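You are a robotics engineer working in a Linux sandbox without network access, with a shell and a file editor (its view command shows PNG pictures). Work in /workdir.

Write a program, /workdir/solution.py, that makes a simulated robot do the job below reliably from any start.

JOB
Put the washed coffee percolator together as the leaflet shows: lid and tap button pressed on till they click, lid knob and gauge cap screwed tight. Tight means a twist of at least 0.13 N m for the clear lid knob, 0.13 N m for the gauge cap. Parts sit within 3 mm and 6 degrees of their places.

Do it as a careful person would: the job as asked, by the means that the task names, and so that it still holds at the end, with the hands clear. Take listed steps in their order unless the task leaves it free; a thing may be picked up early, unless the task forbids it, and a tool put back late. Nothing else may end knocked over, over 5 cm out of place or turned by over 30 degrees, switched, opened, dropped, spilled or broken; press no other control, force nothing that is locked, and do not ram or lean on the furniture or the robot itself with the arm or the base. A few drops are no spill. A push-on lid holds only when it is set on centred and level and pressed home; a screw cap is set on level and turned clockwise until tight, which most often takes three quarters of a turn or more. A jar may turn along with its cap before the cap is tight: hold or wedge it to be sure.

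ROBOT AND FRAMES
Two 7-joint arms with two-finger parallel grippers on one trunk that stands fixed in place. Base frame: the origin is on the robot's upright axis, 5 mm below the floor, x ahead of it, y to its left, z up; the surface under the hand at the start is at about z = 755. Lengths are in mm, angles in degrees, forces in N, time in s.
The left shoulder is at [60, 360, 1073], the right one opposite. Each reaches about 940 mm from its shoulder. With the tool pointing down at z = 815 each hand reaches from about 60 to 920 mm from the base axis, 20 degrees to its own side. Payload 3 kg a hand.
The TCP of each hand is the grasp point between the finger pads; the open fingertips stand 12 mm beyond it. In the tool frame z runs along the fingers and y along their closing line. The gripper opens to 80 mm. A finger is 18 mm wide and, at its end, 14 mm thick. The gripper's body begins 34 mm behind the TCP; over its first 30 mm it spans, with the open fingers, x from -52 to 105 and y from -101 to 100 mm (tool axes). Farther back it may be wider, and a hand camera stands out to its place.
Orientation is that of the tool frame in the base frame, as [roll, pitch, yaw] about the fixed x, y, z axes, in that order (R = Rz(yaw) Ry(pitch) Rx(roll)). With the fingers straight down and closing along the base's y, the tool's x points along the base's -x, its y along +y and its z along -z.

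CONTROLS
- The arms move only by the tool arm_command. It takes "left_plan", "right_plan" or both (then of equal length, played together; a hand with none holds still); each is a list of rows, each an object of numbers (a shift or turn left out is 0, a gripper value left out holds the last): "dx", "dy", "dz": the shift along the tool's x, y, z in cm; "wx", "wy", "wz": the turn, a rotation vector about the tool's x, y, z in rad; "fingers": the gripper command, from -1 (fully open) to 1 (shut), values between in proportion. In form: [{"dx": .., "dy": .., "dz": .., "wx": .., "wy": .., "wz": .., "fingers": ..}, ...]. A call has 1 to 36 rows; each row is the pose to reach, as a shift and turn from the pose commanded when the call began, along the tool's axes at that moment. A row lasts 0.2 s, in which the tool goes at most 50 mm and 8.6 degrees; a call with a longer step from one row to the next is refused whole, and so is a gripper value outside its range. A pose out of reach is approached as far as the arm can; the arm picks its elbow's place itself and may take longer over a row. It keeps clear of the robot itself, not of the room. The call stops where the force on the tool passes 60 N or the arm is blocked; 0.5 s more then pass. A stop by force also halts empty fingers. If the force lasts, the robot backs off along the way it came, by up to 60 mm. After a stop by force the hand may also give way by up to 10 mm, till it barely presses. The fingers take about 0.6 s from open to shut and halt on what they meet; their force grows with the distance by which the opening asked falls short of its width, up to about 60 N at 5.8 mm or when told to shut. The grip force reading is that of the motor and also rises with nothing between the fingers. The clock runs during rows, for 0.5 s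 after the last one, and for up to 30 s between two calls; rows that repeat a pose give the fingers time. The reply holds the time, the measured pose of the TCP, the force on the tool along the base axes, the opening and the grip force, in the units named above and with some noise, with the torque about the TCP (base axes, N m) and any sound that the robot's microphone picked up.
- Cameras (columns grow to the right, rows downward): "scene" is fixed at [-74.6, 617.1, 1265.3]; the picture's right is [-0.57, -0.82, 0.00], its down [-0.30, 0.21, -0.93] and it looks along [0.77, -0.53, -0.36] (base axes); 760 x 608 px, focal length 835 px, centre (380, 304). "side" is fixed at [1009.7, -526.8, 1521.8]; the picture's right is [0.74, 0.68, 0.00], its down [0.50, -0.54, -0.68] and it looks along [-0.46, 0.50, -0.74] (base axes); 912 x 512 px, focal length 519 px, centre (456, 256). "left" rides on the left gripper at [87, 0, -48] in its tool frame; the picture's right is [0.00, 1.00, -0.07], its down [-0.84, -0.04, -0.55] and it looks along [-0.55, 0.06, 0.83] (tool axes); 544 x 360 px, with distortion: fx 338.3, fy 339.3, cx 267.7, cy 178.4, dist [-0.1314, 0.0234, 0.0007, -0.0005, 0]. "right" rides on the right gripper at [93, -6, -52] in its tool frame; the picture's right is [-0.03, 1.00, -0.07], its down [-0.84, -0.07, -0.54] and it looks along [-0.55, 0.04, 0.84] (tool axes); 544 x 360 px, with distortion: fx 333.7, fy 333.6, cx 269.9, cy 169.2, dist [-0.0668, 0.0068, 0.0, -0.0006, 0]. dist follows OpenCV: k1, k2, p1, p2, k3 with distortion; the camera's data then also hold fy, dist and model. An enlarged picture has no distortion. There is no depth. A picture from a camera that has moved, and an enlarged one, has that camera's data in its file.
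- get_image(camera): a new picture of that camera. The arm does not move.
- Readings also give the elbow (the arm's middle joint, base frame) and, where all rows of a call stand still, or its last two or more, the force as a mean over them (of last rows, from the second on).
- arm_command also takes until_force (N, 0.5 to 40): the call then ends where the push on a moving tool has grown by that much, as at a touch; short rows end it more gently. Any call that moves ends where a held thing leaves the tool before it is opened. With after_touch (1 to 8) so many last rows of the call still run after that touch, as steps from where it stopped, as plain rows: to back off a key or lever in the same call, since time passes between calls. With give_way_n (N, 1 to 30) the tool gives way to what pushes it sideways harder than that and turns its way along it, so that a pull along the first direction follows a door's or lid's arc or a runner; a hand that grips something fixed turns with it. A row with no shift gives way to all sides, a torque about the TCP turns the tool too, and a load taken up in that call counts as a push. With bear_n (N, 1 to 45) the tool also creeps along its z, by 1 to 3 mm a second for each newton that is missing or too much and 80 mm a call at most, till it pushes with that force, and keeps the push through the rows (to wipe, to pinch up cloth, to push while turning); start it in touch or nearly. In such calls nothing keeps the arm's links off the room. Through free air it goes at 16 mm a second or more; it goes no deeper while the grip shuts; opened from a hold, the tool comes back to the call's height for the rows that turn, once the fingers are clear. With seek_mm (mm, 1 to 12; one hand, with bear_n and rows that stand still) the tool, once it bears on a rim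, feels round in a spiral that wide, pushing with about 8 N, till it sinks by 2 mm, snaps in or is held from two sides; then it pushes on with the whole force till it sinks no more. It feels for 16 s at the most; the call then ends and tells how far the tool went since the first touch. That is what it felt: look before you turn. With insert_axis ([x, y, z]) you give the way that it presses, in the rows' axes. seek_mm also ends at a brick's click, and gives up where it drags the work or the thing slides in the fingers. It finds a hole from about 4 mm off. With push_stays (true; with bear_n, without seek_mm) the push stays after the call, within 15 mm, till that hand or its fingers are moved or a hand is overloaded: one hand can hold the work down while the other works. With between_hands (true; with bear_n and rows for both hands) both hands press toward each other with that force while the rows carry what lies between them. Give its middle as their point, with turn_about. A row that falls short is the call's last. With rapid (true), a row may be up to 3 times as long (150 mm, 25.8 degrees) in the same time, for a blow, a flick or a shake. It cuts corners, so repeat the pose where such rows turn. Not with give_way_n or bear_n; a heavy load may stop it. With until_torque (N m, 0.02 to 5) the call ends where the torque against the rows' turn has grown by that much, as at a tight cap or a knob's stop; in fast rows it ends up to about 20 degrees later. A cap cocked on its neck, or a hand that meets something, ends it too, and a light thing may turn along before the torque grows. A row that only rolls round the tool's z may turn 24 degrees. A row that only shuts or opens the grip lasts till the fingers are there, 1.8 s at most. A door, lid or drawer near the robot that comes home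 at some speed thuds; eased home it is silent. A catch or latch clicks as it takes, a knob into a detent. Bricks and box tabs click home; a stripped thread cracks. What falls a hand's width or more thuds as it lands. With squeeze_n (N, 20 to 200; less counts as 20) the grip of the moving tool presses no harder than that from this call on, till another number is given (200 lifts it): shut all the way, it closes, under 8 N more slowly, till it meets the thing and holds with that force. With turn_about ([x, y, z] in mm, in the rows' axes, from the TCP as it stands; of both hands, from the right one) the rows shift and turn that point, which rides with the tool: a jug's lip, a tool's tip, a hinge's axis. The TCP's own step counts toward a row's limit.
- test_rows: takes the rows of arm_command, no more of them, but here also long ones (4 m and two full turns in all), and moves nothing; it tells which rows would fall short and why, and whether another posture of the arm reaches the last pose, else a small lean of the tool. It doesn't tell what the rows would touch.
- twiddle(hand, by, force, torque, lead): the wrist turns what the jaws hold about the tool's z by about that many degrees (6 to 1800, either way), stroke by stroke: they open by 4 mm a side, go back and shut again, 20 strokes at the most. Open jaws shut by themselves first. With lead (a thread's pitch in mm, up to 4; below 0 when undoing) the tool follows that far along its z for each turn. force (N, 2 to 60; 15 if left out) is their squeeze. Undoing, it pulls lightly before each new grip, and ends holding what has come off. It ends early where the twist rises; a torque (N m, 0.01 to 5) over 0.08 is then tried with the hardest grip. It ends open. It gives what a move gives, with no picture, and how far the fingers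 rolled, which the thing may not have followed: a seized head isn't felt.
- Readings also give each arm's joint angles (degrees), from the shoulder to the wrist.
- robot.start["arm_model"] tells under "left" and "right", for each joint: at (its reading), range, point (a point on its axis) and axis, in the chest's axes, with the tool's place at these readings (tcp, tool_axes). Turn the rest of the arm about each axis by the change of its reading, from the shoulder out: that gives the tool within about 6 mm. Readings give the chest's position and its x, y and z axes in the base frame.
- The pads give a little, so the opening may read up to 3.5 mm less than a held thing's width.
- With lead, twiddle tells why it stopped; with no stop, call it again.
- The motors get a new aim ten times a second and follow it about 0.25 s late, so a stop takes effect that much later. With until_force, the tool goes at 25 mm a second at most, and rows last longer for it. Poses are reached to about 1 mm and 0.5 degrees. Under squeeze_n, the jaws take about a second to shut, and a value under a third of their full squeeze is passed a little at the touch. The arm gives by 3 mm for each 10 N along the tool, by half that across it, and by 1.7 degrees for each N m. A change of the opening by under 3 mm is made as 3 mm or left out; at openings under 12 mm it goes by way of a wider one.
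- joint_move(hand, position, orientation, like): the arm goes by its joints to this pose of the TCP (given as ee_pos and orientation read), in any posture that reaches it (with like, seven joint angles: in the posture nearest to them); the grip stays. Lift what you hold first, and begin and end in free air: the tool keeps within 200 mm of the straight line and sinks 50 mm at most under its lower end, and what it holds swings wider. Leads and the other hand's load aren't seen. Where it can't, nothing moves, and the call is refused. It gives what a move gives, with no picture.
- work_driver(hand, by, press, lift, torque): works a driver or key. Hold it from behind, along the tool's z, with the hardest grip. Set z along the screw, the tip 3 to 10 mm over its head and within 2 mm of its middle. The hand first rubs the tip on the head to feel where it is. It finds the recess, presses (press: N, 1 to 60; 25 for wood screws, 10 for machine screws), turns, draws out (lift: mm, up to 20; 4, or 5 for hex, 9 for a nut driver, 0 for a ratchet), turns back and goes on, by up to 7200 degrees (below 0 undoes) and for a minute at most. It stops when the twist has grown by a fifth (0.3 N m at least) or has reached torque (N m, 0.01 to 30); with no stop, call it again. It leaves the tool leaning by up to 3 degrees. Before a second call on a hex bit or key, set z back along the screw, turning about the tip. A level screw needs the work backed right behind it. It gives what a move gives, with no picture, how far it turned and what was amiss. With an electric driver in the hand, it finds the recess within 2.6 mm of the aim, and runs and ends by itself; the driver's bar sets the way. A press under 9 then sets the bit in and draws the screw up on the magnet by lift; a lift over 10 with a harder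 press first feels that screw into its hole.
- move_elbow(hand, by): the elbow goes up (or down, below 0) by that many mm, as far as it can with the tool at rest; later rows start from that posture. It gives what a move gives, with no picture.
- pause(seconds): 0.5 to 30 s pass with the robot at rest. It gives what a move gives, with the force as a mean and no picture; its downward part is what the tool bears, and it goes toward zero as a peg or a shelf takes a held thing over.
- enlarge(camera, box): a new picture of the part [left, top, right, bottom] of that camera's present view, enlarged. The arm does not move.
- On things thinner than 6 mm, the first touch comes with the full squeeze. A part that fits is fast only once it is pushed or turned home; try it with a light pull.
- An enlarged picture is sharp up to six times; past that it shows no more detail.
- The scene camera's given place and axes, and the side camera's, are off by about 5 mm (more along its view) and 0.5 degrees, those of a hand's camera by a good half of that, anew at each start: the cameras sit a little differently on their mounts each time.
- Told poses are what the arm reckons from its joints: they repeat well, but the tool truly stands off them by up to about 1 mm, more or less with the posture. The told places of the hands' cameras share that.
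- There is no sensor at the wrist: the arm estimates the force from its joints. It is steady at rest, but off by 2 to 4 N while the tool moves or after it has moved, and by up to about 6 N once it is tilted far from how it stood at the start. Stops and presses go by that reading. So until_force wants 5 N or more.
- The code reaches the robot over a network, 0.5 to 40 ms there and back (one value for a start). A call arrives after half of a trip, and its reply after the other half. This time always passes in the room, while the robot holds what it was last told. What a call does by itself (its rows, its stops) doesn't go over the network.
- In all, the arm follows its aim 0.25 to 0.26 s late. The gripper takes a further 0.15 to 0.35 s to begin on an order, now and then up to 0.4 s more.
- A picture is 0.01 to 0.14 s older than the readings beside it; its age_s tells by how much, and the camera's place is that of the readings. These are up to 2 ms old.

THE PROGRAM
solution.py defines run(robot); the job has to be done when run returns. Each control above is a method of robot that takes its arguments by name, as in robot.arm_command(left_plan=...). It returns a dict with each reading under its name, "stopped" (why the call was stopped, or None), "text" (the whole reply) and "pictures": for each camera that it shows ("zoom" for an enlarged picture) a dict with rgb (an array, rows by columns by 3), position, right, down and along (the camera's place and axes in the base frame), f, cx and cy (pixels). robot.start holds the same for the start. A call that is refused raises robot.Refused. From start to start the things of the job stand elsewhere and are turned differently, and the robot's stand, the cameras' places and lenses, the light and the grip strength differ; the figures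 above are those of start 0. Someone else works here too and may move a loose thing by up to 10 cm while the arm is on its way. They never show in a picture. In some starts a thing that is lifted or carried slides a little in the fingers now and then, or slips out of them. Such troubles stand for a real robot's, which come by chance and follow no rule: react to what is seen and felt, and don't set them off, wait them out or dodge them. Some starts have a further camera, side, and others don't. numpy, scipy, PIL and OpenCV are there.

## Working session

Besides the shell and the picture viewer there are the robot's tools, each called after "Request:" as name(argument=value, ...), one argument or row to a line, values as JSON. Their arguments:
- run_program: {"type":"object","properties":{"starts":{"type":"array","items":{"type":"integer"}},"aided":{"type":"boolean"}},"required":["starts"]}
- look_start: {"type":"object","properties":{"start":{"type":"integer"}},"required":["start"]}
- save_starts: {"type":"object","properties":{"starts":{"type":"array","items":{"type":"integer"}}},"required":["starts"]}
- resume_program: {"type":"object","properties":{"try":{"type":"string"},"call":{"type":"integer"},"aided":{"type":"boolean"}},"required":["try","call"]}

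Start 0 reads:
t: 0.0
left_ee_pos: [635.7, 253.4, 1078.5]
left_orientation: [-180.0, 0.0, -180.0]
left_force: [0.0, 0.0, 0.0]
left_ft_torque: [0.0, 0.0, 0.0]
left_gripper_width: 80.0
left_grasp_force: 0.0
left_joint angles: [6.8, 6.2, 3.9, 109.6, -0.5, 64.2, 10.8]
left_elbow: [173.9, 340.9, 1377.9]
right_ee_pos: [573.5, -241.6, 1043.9]
right_orientation: [180.0, 0.0, -180.0]
right_force: [0.0, 0.0, 0.0]
right_ft_torque: [0.0, 0.0, 0.0]
right_gripper_width: 80.0
right_grasp_force: 0.0
right_joint angles: [7.5, -1.9, 5.4, 125.0, 0.2, 56.9, 12.8]
right_elbow: [130.1, -343.1, 1390.8]
chest position: [-0.1, 0.0, 1073.0]
chest axes: [[1.0, 0.0001, 0.0], [-0.0001, 1.0, 0.0], [0.0, 0.0, 1.0]]
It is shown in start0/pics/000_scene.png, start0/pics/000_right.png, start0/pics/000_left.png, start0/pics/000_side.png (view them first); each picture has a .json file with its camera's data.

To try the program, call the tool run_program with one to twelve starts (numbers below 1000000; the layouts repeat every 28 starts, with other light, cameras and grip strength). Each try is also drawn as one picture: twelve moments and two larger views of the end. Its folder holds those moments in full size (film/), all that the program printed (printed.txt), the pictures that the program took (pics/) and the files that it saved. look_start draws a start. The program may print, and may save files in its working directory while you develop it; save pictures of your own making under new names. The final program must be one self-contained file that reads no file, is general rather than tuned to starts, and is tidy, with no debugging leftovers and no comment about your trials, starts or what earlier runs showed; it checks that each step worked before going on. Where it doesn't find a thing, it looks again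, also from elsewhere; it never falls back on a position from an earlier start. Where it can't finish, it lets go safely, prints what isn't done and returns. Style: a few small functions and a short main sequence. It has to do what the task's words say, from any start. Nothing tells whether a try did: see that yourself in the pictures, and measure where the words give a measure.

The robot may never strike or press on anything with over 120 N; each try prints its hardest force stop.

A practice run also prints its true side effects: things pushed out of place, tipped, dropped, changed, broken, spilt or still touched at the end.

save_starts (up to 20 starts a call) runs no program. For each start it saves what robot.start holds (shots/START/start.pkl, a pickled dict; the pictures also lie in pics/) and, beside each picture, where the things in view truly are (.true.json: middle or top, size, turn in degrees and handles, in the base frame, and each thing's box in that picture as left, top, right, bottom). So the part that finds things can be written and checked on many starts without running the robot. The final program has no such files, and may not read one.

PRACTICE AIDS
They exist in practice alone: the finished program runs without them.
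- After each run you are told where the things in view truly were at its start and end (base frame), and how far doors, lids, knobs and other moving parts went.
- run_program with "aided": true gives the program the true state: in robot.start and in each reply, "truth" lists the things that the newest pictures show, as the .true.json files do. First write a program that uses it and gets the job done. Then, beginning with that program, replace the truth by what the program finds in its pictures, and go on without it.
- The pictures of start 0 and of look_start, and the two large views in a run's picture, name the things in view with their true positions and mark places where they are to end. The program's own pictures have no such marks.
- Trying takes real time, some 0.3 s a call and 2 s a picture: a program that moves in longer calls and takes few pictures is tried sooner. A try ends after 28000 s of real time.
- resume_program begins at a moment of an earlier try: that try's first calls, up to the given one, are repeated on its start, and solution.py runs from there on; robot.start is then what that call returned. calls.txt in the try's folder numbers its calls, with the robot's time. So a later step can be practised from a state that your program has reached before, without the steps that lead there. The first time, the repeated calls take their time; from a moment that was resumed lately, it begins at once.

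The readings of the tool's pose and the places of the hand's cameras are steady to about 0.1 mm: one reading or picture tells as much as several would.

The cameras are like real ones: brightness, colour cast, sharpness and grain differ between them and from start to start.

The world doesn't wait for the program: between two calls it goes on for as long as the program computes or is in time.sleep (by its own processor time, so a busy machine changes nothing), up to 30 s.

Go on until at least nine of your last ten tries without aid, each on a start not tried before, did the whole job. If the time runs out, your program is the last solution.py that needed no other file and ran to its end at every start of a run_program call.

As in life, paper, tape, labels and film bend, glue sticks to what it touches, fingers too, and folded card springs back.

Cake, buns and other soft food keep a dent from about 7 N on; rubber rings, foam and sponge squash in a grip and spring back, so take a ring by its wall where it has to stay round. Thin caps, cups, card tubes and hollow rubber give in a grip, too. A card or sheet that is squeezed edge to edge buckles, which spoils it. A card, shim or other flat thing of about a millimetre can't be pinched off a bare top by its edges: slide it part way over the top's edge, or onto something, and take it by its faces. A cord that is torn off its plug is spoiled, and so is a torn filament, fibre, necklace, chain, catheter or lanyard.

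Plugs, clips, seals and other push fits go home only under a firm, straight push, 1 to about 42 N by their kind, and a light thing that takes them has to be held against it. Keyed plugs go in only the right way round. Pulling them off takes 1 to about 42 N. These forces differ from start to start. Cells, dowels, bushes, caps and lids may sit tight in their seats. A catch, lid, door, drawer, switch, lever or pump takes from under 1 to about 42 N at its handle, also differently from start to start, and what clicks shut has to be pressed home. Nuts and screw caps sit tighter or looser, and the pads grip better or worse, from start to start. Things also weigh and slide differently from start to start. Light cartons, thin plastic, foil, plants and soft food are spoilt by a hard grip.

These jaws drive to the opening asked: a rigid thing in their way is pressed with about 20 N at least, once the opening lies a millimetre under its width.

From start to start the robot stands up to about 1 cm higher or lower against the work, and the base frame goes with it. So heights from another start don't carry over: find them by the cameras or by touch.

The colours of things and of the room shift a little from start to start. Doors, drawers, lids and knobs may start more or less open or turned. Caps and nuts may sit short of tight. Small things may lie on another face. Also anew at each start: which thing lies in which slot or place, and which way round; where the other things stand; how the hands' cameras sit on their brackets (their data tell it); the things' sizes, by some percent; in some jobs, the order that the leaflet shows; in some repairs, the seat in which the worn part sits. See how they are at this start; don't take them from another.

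```bash
cd /workdir; ls -laR . | head -50; cat start0/pics/*.json; nproc; free -g; python3 -c "import cv2, scipy, numpy; print(cv2.__version__, scipy.__version__, numpy.__version__)"; pip list 2>/dev/null
```

```text
.:
total 16
drwxr-xr-x  4 agent agent 4096 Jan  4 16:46 .
drwxr-xr-x 22 root  root  4096 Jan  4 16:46 ..
drwxr-xr-x  2 agent agent 4096 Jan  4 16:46 pics
drwxr-xr-x  3 agent agent 4096 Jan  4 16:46 start0

./pics:
total 8
drwxr-xr-x 2 agent agent 4096 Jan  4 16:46 .
drwxr-xr-x 4 agent agent 4096 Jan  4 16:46 ..

./start0:
total 12
drwxr-xr-x 3 agent agent 4096 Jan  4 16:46 .
drwxr-xr-x 4 agent agent 4096 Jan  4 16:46 ..
drwxr-xr-x 2 agent agent 4096 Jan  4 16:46 pics

./start0/pics:
total 2052
drwxr-xr-x 2 agent agent   4096 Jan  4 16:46 .
drwxr-xr-x 3 agent agent   4096 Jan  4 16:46 ..
-rw-r--r-- 1 agent agent    276 Jan  1  1970 000_left.json
-rw-r--r-- 1 agent agent 295507 Jan  1  1970 000_left.png
-rw-r--r-- 1 agent agent    273 Jan  1  1970 000_right.json
-rw-r--r-- 1 agent agent 303265 Jan  1  1970 000_right.png
-rw-r--r-- 1 agent agent    197 Jan  1  1970 000_scene.json
-rw-r--r-- 1 agent agent 678648 Jan  1  1970 000_scene.png
-rw-r--r-- 1 agent agent    197 Jan  1  1970 000_side.json
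-rw-r--r-- 1 agent agent 788365 Jan  1  1970 000_side.png
{"position": [548.5, 252.3, 1127.6], "right": [-0.0047, 0.9974, 0.0719], "down": [0.8359, -0.0355, 0.5477], "along": [0.5489, 0.0627, -0.8336], "f": 338.3, "cx": 267.7, "cy": 178.4, "fy": 339.3, "dist": [-0.1314, 0.0234, 0.0007, -0.0005, 0], "model": "radial", "age_s": 0.042}{"position": [480.3, -246.6, 1095.0], "right": [0.0333, 0.9969, 0.0708], "down": [0.8381, -0.0664, 0.5414], "along": [0.5445, 0.0413, -0.8378], "f": 333.7, "cx": 269.9, "cy": 169.2, "fy": 333.6, "dist": [-0.0668, 0.0068, 0.0, -0.0006, 0], "model": "radial", "age_s": 0.027}{"position": [-74.6, 617.1, 1265.3], "right": [-0.5691, -0.8223, 0.0], "down": [-0.2992, 0.2071, -0.9315], "along": [0.7659, -0.5301, -0.3638], "f": 835.2, "cx": 380.0, "cy": 304.0, "age_s": 0.098}{"position": [1009.7, -526.8, 1521.8], "right": [0.7352, 0.6778, 0.0], "down": [0.4992, -0.5414, -0.6765], "along": [-0.4586, 0.4974, -0.7364], "f": 519.0, "cx": 456.0, "cy": 256.0, "age_s": 0.065}2
               total        used        free      shared  buff/cache   available
Mem:               3           0           3           0           0           3
Swap:              0           0           0
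4.12.0 1.16.1 2.3.5
```

View /workdir/start0/pics/000_scene.png

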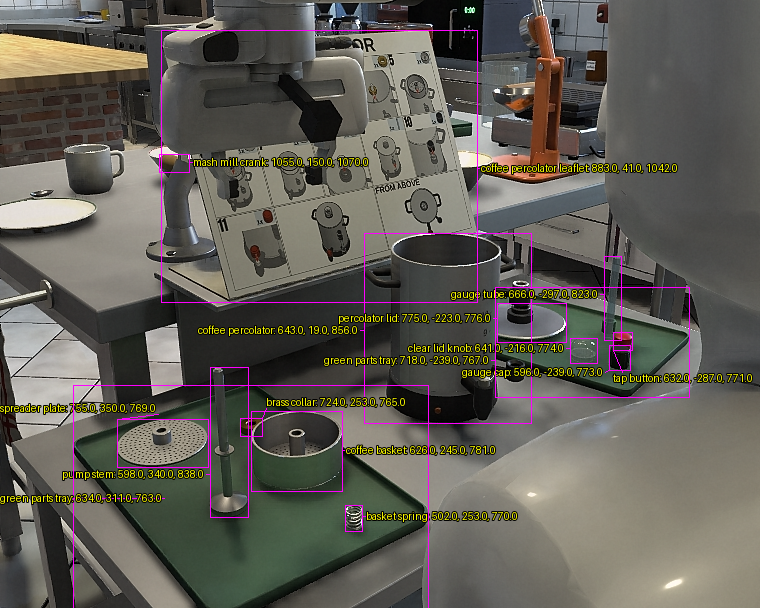

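View /workdir/start0/pics/000_right.png

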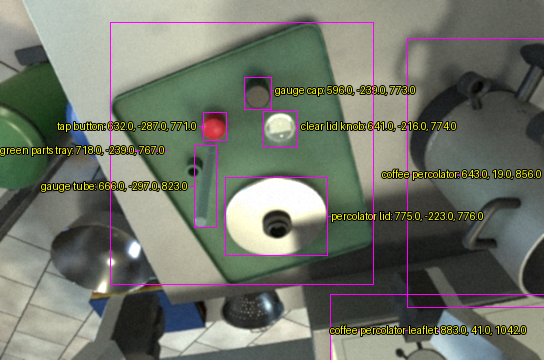

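View /workdir/start0/pics/000_left.png

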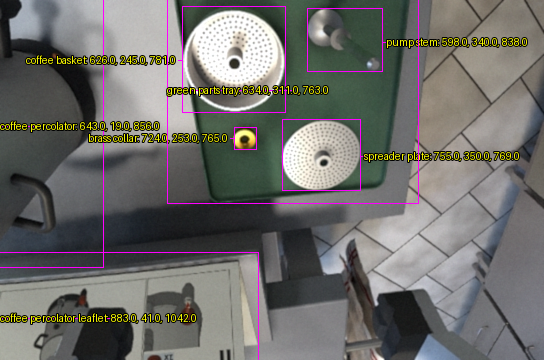

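View /workdir/start0/pics/000_side.png

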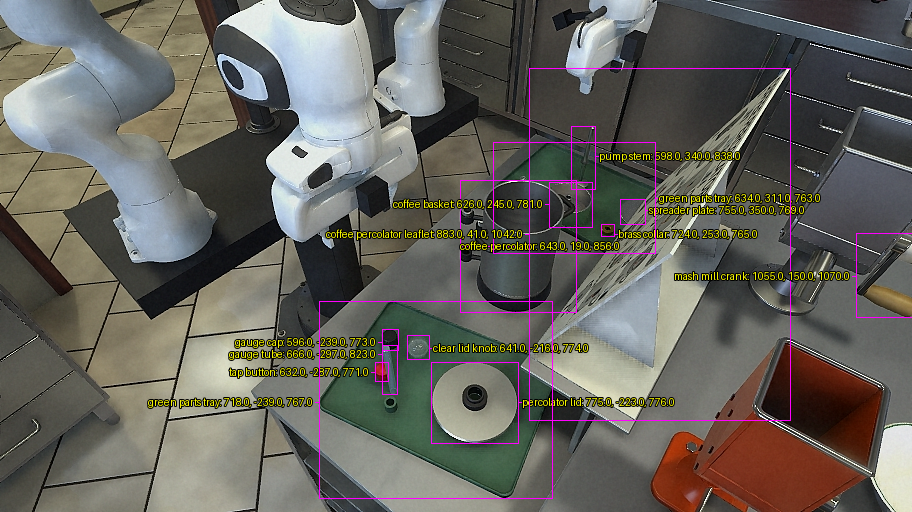

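Request:
save_starts(
  starts=[0,1,2,3,4,5,6,7,8,9,10,11,12,13],
)

```text
shots/0: start.pkl, pics/000_scene.true.json, pics/000_right.true.json, pics/000_left.true.json, pics/000_side.true.json
shots/1: start.pkl, pics/000_scene.true.json, pics/000_right.true.json, pics/000_left.true.json, pics/000_side.true.json
shots/2: start.pkl, pics/000_scene.true.json, pics/000_right.true.json, pics/000_left.true.json, pics/000_side.true.json
shots/3: start.pkl, pics/000_scene.true.json, pics/000_right.true.json, pics/000_left.true.json, pics/000_side.true.json
shots/4: start.pkl, pics/000_scene.true.json, pics/000_right.true.json, pics/000_left.true.json, pics/000_side.true.json
shots/5: start.pkl, pics/000_scene.true.json, pics/000_right.true.json, pics/000_left.true.json, pics/000_side.true.json
shots/6: start.pkl, pics/000_scene.true.json, pics/000_right.true.json, pics/000_left.true.json, pics/000_side.true.json
shots/7: start.pkl, pics/000_scene.true.json, pics/000_right.true.json, pics/000_left.true.json, pics/000_side.true.json
shots/8: start.pkl, pics/000_scene.true.json, pics/000_right.true.json, pics/000_left.true.json, pics/000_side.true.json
shots/9: start.pkl, pics/000_scene.true.json, pics/000_right.true.json, pics/000_left.true.json, pics/000_side.true.json
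shots/10: start.pkl, pics/000_scene.true.json, pics/000_right.true.json, pics/000_left.true.json, pics/000_side.true.json
shots/11: start.pkl, pics/000_scene.true.json, pics/000_right.true.json, pics/000_left.true.json, pics/000_side.true.json
shots/12: start.pkl, pics/000_scene.true.json, pics/000_right.true.json, pics/000_left.true.json, pics/000_side.true.json
shots/13: start.pkl, pics/000_scene.true.json, pics/000_right.true.json, pics/000_left.true.json, pics/000_side.true.json
```

```bash
cd /workdir; ls -R shots/0; for c in scene side left right; do echo; echo $c; cat shots/0/pics/000_$c.true.json; done; python3 -c "
import pickle
s=pickle.load(open('shots/0/start.pkl','rb'))
for k,v in s.items():
    if k!='pictures': print(k, ':', v)
for k,v in s['pictures'].items(): print(k,{a:(b if a!='rgb' else b.shape) for a,b in v.items()})
"
```

```text
shots/0:
pics
start.pkl

shots/0/pics:
000_left.json
000_left.png
000_left.true.json
000_right.json
000_right.png
000_right.true.json
000_scene.json
000_scene.png
000_scene.true.json
000_side.json
000_side.png
000_side.true.json

scene
{"time_s": 0.0, "things": [{"name": "coffee percolator", "centre": [643.0, 19.0, 856.0], "size": [195.0, 190.0, 201.0], "yaw": -103.0, "tilt": 0, "foot_top_z": [755.0, 956.0], "box": [364, 233, 531, 423]}, {"name": "pump stem", "centre": [598.0, 340.0, 838.0], "size": [37.0, 37.0, 155.0], "yaw": 171.0, "tilt": 0, "foot_top_z": [761.0, 916.0], "box": [210, 367, 248, 517]}, {"name": "basket spring", "centre": [502.0, 253.0, 770.0], "size": [16.0, 16.0, 19.0], "yaw": 120.0, "tilt": 0, "foot_top_z": [761.0, 779.0], "box": [345, 505, 362, 531]}, {"name": "brass collar", "centre": [724.0, 253.0, 765.0], "size": [26.0, 26.0, 9.0], "yaw": -82.0, "tilt": 0, "foot_top_z": [761.0, 770.0], "box": [240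, 418, 262, 436]}, {"name": "coffee basket", "centre": [626.0, 245.0, 781.0], "size": [97.0, 97.0, 41.0], "yaw": -14.0, "tilt": 0, "foot_top_z": [761.0, 802.0], "box": [251, 411, 342, 491]}, {"name": "spreader plate", "centre": [755.0, 350.0, 769.0], "size": [101.0, 101.0, 17.0], "yaw": -16.0, "tilt": 0, "foot_top_z": [761.0, 777.0], "box": [117, 419, 208, 467]}, {"name": "gauge tube", "centre": [666.0, -297.0, 823.0], "size": [11.0, 11.0, 127.0], "yaw": 17.0, "tilt": 0, "foot_top_z": [760.0, 887.0], "box": [604, 256, 621, 340]}, {"name": "percolator lid", "centre": [775.0, -223.0, 776.0], "size": [136.0, 136.0, 32.0], "yaw": -179.0, "tilt": 0, "foot_top_z": [760.0, 792.0], "box": [497, 303, 566, 342]}, {"name": "clear lid knob", "centre": [641.0, -216.0, 774.0], "size": [35.0, 35.0, 28.0], "yaw": -79.0, "tilt": 0, "foot_top_z": [760.0, 788.0], "box": [570, 338, 597, 363]}, {"name": "gauge cap", "centre": [596.0, -239.0, 773.0], "size": [26.0, 26.0, 26.0], "yaw": -122.0, "tilt": 0, "foot_top_z": [760.0, 786.0], "box": [609, 345, 630, 370]}, {"name": "tap button", "centre": [632.0, -287.0, 771.0], "size": [24.0, 24.0, 21.0], "yaw": 14.0, "tilt": 0, "foot_top_z": [760.0, 781.0], "box": [613, 332, 632, 350]}, {"name": "green parts tray", "centre": [718.0, -239.0, 767.0], "size": [233.0, 327.0, 23.0], "yaw": -73.0, "tilt": 0, "foot_top_z": [755.0, 779.0], "box": [495, 287, 689, 397]}, {"name": "green parts tray", "centre": [634.0, 311.0, 763.0], "size": [238.0, 353.0, 15.0], "yaw": -87.0, "tilt": 0, "foot_top_z": [755.0, 770.0], "box": [73, 385, 428, 608]}, {"name": "coffee percolator leaflet", "centre": [883.0, 41.0, 1042.0], "size": [420.0, 155.0, 283.0], "yaw": -84.0, "tilt": 0, "foot_top_z": [900.0, 1183.0], "box": [161, 30, 477, 302]}, {"name": "mash mill crank", "centre":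 [1055.0, 150.0, 1070.0], "handles": [[1150.0, 160.0, 990.0]], "moves": "turns", "axis": [-0.99, -0.1, 0.0], "pivot": [1098.0, 154.0, 1075.0], "now": -0.0, "shut_open": [0.0, 360.0], "box": [159, 154, 189, 172]}]}
side
{"time_s": 0.0, "things": [{"name": "coffee percolator", "centre": [643.0, 19.0, 856.0], "size": [195.0, 190.0, 201.0], "yaw": -103.0, "tilt": 0, "foot_top_z": [755.0, 956.0], "box": [460, 180, 576, 312]}, {"name": "pump stem", "centre": [598.0, 340.0, 838.0], "size": [37.0, 37.0, 155.0], "yaw": 171.0, "tilt": 0, "foot_top_z": [761.0, 916.0], "box": [571, 126, 595, 189]}, {"name": "basket spring", "centre": [502.0, 253.0, 770.0], "size": [16.0, 16.0, 19.0], "yaw": 120.0, "tilt": 0, "foot_top_z": [761.0, 779.0]}, {"name": "brass collar", "centre": [724.0, 253.0, 765.0], "size": [26.0, 26.0, 9.0], "yaw": -82.0, "tilt": 0, "foot_top_z": [761.0, 770.0], "box": [601, 224, 614, 236]}, {"name": "coffee basket", "centre": [626.0, 245.0, 781.0], "size": [97.0, 97.0, 41.0], "yaw": -14.0, "tilt": 0, "foot_top_z": [761.0, 802.0], "box": [549, 182, 592, 227]}, {"name": "spreader plate", "centre": [755.0, 350.0, 769.0], "size": [101.0, 101.0, 17.0], "yaw": -16.0, "tilt": 0, "foot_top_z": [761.0, 777.0], "box": [620, 199, 645, 224]}, {"name": "gauge tube", "centre": [666.0, -297.0, 823.0], "size": [11.0, 11.0, 127.0], "yaw": 17.0, "tilt": 0, "foot_top_z": [760.0, 887.0], "box": [382, 345, 397, 394]}, {"name": "percolator lid", "centre": [775.0, -223.0, 776.0], "size": [136.0, 136.0, 32.0], "yaw": -179.0, "tilt": 0, "foot_top_z": [760.0, 792.0], "box": [431, 362, 518, 443]}, {"name": "clear lid knob", "centre": [641.0, -216.0, 774.0], "size": [35.0, 35.0, 28.0], "yaw": -79.0, "tilt": 0, "foot_top_z": [760.0, 788.0], "box": [407, 335, 429, 359]}, {"name": "gauge cap", "centre":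 [596.0, -239.0, 773.0], "size": [26.0, 26.0, 26.0], "yaw": -122.0, "tilt": 0, "foot_top_z": [760.0, 786.0], "box": [382, 329, 398, 350]}, {"name": "tap button", "centre": [632.0, -287.0, 771.0], "size": [24.0, 24.0, 21.0], "yaw": 14.0, "tilt": 0, "foot_top_z": [760.0, 781.0], "box": [375, 362, 388, 381]}, {"name": "green parts tray", "centre": [718.0, -239.0, 767.0], "size": [233.0, 327.0, 23.0], "yaw": -73.0, "tilt": 0, "foot_top_z": [755.0, 779.0], "box": [319, 301, 552, 498]}, {"name": "green parts tray", "centre": [634.0, 311.0, 763.0], "size": [238.0, 353.0, 15.0], "yaw": -87.0, "tilt": 0, "foot_top_z": [755.0, 770.0], "box": [493, 142, 655, 253]}, {"name": "coffee percolator leaflet", "centre": [883.0, 41.0, 1042.0], "size": [420.0, 155.0, 283.0], "yaw": -84.0, "tilt": 0, "foot_top_z": [900.0, 1183.0], "box": [529, 68, 790, 420]}, {"name": "mash mill crank", "centre": [1055.0, 150.0, 1070.0], "handles": [[1150.0, 160.0, 990.0]], "moves": "turns", "axis": [-0.99, -0.1, 0.0], "pivot": [1098.0, 154.0, 1075.0], "now": -0.0, "shut_open": [0.0, 360.0], "box": [856, 233, 912, 317]}]}
left
{"time_s": 0.0, "things": [{"name": "coffee percolator", "centre": [643.0, 19.0, 856.0], "size": [195.0, 190.0, 201.0], "yaw": -103.0, "tilt": 0, "foot_top_z": [755.0, 956.0], "box": [-19, -16, 103, 267]}, {"name": "pump stem", "centre": [598.0, 340.0, 838.0], "size": [37.0, 37.0, 155.0], "yaw": 171.0, "tilt": 0, "foot_top_z": [761.0, 916.0], "box": [307, 8, 382, 71]}, {"name": "basket spring", "centre": [502.0, 253.0, 770.0], "size": [16.0, 16.0, 19.0], "yaw": 120.0, "tilt": 0, "foot_top_z": [761.0, 779.0]}, {"name": "brass collar", "centre": [724.0, 253.0, 765.0], "size": [26.0, 26.0, 9.0], "yaw": -82.0, "tilt": 0, "foot_top_z": [761.0, 770.0], "box": [234, 127, 256, 149]}, {"name": "coffee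 basket", "centre": [626.0, 245.0, 781.0], "size": [97.0, 97.0, 41.0], "yaw": -14.0, "tilt": 0, "foot_top_z": [761.0, 802.0], "box": [182, 6, 285, 112]}, {"name": "spreader plate", "centre": [755.0, 350.0, 769.0], "size": [101.0, 101.0, 17.0], "yaw": -16.0, "tilt": 0, "foot_top_z": [761.0, 777.0], "box": [282, 119, 360, 190]}, {"name": "gauge tube", "centre": [666.0, -297.0, 823.0], "size": [11.0, 11.0, 127.0], "yaw": 17.0, "tilt": 0, "foot_top_z": [760.0, 887.0]}, {"name": "percolator lid", "centre": [775.0, -223.0, 776.0], "size": [136.0, 136.0, 32.0], "yaw": -179.0, "tilt": 0, "foot_top_z": [760.0, 792.0]}, {"name": "clear lid knob", "centre": [641.0, -216.0, 774.0], "size": [35.0, 35.0, 28.0], "yaw": -79.0, "tilt": 0, "foot_top_z": [760.0, 788.0]}, {"name": "gauge cap", "centre": [596.0, -239.0, 773.0], "size": [26.0, 26.0, 26.0], "yaw": -122.0, "tilt": 0, "foot_top_z": [760.0, 786.0]}, {"name": "tap button", "centre": [632.0, -287.0, 771.0], "size": [24.0, 24.0, 21.0], "yaw": 14.0, "tilt": 0, "foot_top_z": [760.0, 781.0]}, {"name": "green parts tray", "centre": [718.0, -239.0, 767.0], "size": [233.0, 327.0, 23.0], "yaw": -73.0, "tilt": 0, "foot_top_z": [755.0, 779.0]}, {"name": "green parts tray", "centre": [634.0, 311.0, 763.0], "size": [238.0, 353.0, 15.0], "yaw": -87.0, "tilt": 0, "foot_top_z": [755.0, 770.0], "box": [167, -20, 418, 203]}, {"name": "coffee percolator leaflet", "centre": [883.0, 41.0, 1042.0], "size": [420.0, 155.0, 283.0], "yaw": -84.0, "tilt": 0, "foot_top_z": [900.0, 1183.0], "box": [-19, 252, 258, 380]}, {"name": "mash mill crank", "centre": [1055.0, 150.0, 1070.0], "handles": [[1150.0, 160.0, 990.0]], "moves": "turns", "axis": [-0.99, -0.1, 0.0], "pivot": [1098.0, 154.0, 1075.0], "now": -0.0, "shut_open": [0.0, 360.0]}]}
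right
{"time_s": 0.0, "things": [{"name": "coffee percolator", "centre": [643.0, 19.0, 856.0], "size": [195.0, 190.0, 201.0], "yaw": -103.0, "tilt": 0, "foot_top_z": [755.0, 956.0], "box": [407, 38, 563, 307]}, {"name": "pump stem", "centre": [598.0, 340.0, 838.0], "size": [37.0, 37.0, 155.0], "yaw": 171.0, "tilt": 0, "foot_top_z": [761.0, 916.0]}, {"name": "basket spring", "centre": [502.0, 253.0, 770.0], "size": [16.0, 16.0, 19.0], "yaw": 120.0, "tilt": 0, "foot_top_z": [761.0, 779.0]}, {"name": "brass collar", "centre": [724.0, 253.0, 765.0], "size": [26.0, 26.0, 9.0], "yaw": -82.0, "tilt": 0, "foot_top_z": [761.0, 770.0]}, {"name": "coffee basket", "centre": [626.0, 245.0, 781.0], "size": [97.0, 97.0, 41.0], "yaw": -14.0, "tilt": 0, "foot_top_z": [761.0, 802.0]}, {"name": "spreader plate", "centre": [755.0, 350.0, 769.0], "size": [101.0, 101.0, 17.0], "yaw": -16.0, "tilt": 0, "foot_top_z": [761.0, 777.0]}, {"name": "gauge tube", "centre": [666.0, -297.0, 823.0], "size": [11.0, 11.0, 127.0], "yaw": 17.0, "tilt": 0, "foot_top_z": [760.0, 887.0], "box": [194, 145, 216, 227]}, {"name": "percolator lid", "centre": [775.0, -223.0, 776.0], "size": [136.0, 136.0, 32.0], "yaw": -179.0, "tilt": 0, "foot_top_z": [760.0, 792.0], "box": [225, 177, 327, 255]}, {"name": "clear lid knob", "centre": [641.0, -216.0, 774.0], "size": [35.0, 35.0, 28.0], "yaw": -79.0, "tilt": 0, "foot_top_z": [760.0, 788.0], "box": [263, 111, 297, 147]}, {"name": "gauge cap", "centre": [596.0, -239.0, 773.0], "size": [26.0, 26.0, 26.0], "yaw": -122.0, "tilt": 0, "foot_top_z": [760.0, 786.0], "box": [244, 77, 271, 109]}, {"name": "tap button", "centre": [632.0, -287.0, 771.0], "size": [24.0, 24.0, 21.0], "yaw": 14.0, "tilt": 0, "foot_top_z": [760.0, 781.0], "box": [203, 112, 226, 140]}, {"name": "green parts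 tray", "centre": [718.0, -239.0, 767.0], "size": [233.0, 327.0, 23.0], "yaw": -73.0, "tilt": 0, "foot_top_z": [755.0, 779.0], "box": [110, 22, 373, 284]}, {"name": "green parts tray", "centre": [634.0, 311.0, 763.0], "size": [238.0, 353.0, 15.0], "yaw": -87.0, "tilt": 0, "foot_top_z": [755.0, 770.0]}, {"name": "coffee percolator leaflet", "centre": [883.0, 41.0, 1042.0], "size": [420.0, 155.0, 283.0], "yaw": -84.0, "tilt": 0, "foot_top_z": [900.0, 1183.0], "box": [330, 294, 563, 370]}, {"name": "mash mill crank", "centre": [1055.0, 150.0, 1070.0], "handles": [[1150.0, 160.0, 990.0]], "moves": "turns", "axis": [-0.99, -0.1, 0.0], "pivot": [1098.0, 154.0, 1075.0], "now": -0.0, "shut_open": [0.0, 360.0]}]}stopped : None
text : t: 0.0
left_ee_pos: [635.7, 253.4, 1078.5]
left_orientation: [-180.0, 0.0, -180.0]
left_force: [0.0, 0.0, 0.0]
left_ft_torque: [0.0, 0.0, 0.0]
left_gripper_width: 80.0
left_grasp_force: 0.0
left_joint angles: [6.8, 6.2, 3.9, 109.6, -0.5, 64.2, 10.8]
left_elbow: [173.9, 340.9, 1377.9]
right_ee_pos: [573.5, -241.6, 1043.9]
right_orientation: [180.0, 0.0, -180.0]
right_force: [0.0, 0.0, 0.0]
right_ft_torque: [0.0, 0.0, 0.0]
right_gripper_width: 80.0
right_grasp_force: 0.0
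right_joint angles: [7.5, -1.9, 5.4, 125.0, 0.2, 56.9, 12.8]
right_elbow: [130.1, -343.1, 1390.8]
chest position: [-0.1, 0.0, 1073.0]
chest axes: [[1.0, 0.0001, 0.0], [-0.0001, 1.0, 0.0], [0.0, 0.0, 1.0]]
t : 0.0
left_ee_pos : [635.7, 253.4, 1078.5]
left_orientation : [-180.0, 0.0, -180.0]
left_force : [0.0, 0.0, 0.0]
left_ft_torque : [0.0, 0.0, 0.0]
left_gripper_width : 80.0
left_grasp_force : 0.0
left_joint angles : [6.8, 6.2, 3.9, 109.6, -0.5, 64.2, 10.8]
left_elbow : [173.9, 340.9, 1377.9]
right_ee_pos : [573.5, -241.6, 1043.9]
right_orientation : [180.0, 0.0, -180.0]
right_force : [0.0, 0.0, 0.0]
right_ft_torque : [0.0, 0.0, 0.0]
right_gripper_width : 80.0
right_grasp_force : 0.0
right_joint angles : [7.5, -1.9, 5.4, 125.0, 0.2, 56.9, 12.8]
right_elbow : [130.1, -343.1, 1390.8]
chest position : [-0.1, 0.0, 1073.0]
chest axes : [[1.0, 0.0001, 0.0], [-0.0001, 1.0, 0.0], [0.0, 0.0, 1.0]]
arm_model : {'left': {'at': [6.79, 6.18, 3.86, 109.64, -0.46, 64.19, 10.83], 'range': [[-164.0, 164.0], [-99.0, 99.0], [-164.0, 164.0], [6.0, 174.0], [-164.0, 164.0], [-33.0, 179.0], [-209.0, 119.0]], 'point': [[60.0, 360.0, 0.0], [60.0, 360.0, 0.0], [93.8, 356.0, 314.2], [174.4, 340.8, 305.3], [549.3, 269.7, 212.5], [549.3, 269.7, 212.5], [635.8, 253.2, 105.5]], 'axis': [[0.0, 0.0, -1.0], [0.1183, 0.993, 0.0], [-0.1068, 0.0127, -0.9942], [0.1845, 0.9828, -0.0072], [-0.8843, 0.1692, 0.4352], [0.1879, 0.9822, 0.0], [-0.0001, 0.0, 1.0]], 'slides': [False, False, False, False, False, False, False], 'tcp': [635.8, 253.2, 5.5], 'tool_axes': [[-1.0, 0.0, -0.0001], [0.0, 1.0, 0.0], [0.0001, 0.0, -1.0]]}, 'right': {'at': [7.5, -1.85, 5.43, 124.96, 0.2, 56.9, 12.81], 'range': [[-164.0, 164.0], [-99.0, 99.0], [-164.0, 164.0], [6.0, 174.0], [-164.0, 164.0], [-33.0, 179.0], [-209.0, 119.0]], 'point':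 [[60.0, -360.0, 0.0], [60.0, -360.0, 0.0], [49.9, -361.3, 315.8], [130.2, -342.9, 318.5], [487.7, -261.3, 177.8], [487.7, -261.3, 177.8], [573.5, -241.7, 70.8]], 'axis': [[0.0, 0.0, 1.0], [-0.1305, 0.9914, 0.0], [-0.0321, -0.0042, 0.9995], [-0.2237, 0.9746, -0.0031], [0.8167, 0.1858, -0.5464], [-0.2218, 0.9751, -0.0001], [-0.0003, -0.0001, -1.0]], 'slides': [False, False, False, False, False, False, False], 'tcp': [573.5, -241.8, -29.2], 'tool_axes': [[-1.0, -0.0001, 0.0003], [-0.0001, 1.0, -0.0001], [-0.0003, -0.0001, -1.0]]}}
scene {'position': array([ -74.6,  617.1, 1265.3]), 'right': array([-0.5691, -0.8223,  0.    ]), 'down': array([-0.2992,  0.2071, -0.9315]), 'along': array([ 0.7659, -0.5301, -0.3638]), 'f': 835.2, 'cx': 380.0, 'cy': 304.0, 'age_s': 0.098, 'rgb': (608, 760, 3)}
right {'position': array([ 480.3, -246.6, 1095. ]), 'right': array([0.0333, 0.9969, 0.0708]), 'down': array([ 0.8381, -0.0664,  0.5414]), 'along': array([ 0.5445,  0.0413, -0.8378]), 'f': 333.7, 'cx': 269.9, 'cy': 169.2, 'fy': 333.6, 'dist': array([-0.0668,  0.0068,  0.    , -0.0006,  0.    ]), 'model': 'radial', 'age_s': 0.027, 'rgb': (360, 544, 3)}
left {'position': array([ 548.5,  252.3, 1127.6]), 'right': array([-0.0047,  0.9974,  0.0719]), 'down': array([ 0.8359, -0.0355,  0.5477]), 'along': array([ 0.5489,  0.0627, -0.8336]), 'f': 338.3, 'cx': 267.7, 'cy': 178.4, 'fy': 339.3, 'dist': array([-0.1314,  0.0234,  0.0007, -0.0005,  0.    ]), 'model': 'radial', 'age_s': 0.042, 'rgb': (360, 544, 3)}
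side {'position': array([1009.7, -526.8, 1521.8]), 'right': array([0.7352, 0.6778, 0.    ]), 'down': array([ 0.4992, -0.5414, -0.6765]), 'along': array([-0.4586,  0.4974, -0.7364]), 'f': 519.0, 'cx': 456.0, 'cy': 256.0, 'age_s': 0.065, 'rgb': (512, 912, 3)}
```

Request:
save_starts(
  starts=[14,15,16,17,18,19,20,21,22,23,24,25,26,27],
)

```text
shots/14: start.pkl, pics/000_scene.true.json, pics/000_right.true.json, pics/000_left.true.json, pics/000_side.true.json
shots/15: start.pkl, pics/000_scene.true.json, pics/000_right.true.json, pics/000_left.true.json, pics/000_side.true.json
shots/16: start.pkl, pics/000_scene.true.json, pics/000_right.true.json, pics/000_left.true.json, pics/000_side.true.json
shots/17: start.pkl, pics/000_scene.true.json, pics/000_right.true.json, pics/000_left.true.json, pics/000_side.true.json
shots/18: start.pkl, pics/000_scene.true.json, pics/000_right.true.json, pics/000_left.true.json, pics/000_side.true.json
shots/19: start.pkl, pics/000_scene.true.json, pics/000_right.true.json, pics/000_left.true.json, pics/000_side.true.json
shots/20: start.pkl, pics/000_scene.true.json, pics/000_right.true.json, pics/000_left.true.json, pics/000_side.true.json
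shots/21: start.pkl, pics/000_scene.true.json, pics/000_right.true.json, pics/000_left.true.json, pics/000_side.true.json
shots/22: start.pkl, pics/000_scene.true.json, pics/000_right.true.json, pics/000_left.true.json, pics/000_side.true.json
shots/23: start.pkl, pics/000_scene.true.json, pics/000_right.true.json, pics/000_left.true.json, pics/000_side.true.json
shots/24: start.pkl, pics/000_scene.true.json, pics/000_right.true.json, pics/000_left.true.json, pics/000_side.true.json
shots/25: start.pkl, pics/000_scene.true.json, pics/000_right.true.json, pics/000_left.true.json, pics/000_side.true.json
shots/26: start.pkl, pics/000_scene.true.json, pics/000_right.true.json, pics/000_left.true.json, pics/000_side.true.json
shots/27: start.pkl, pics/000_scene.true.json, pics/000_right.true.json, pics/000_left.true.json, pics/000_side.true.json
```

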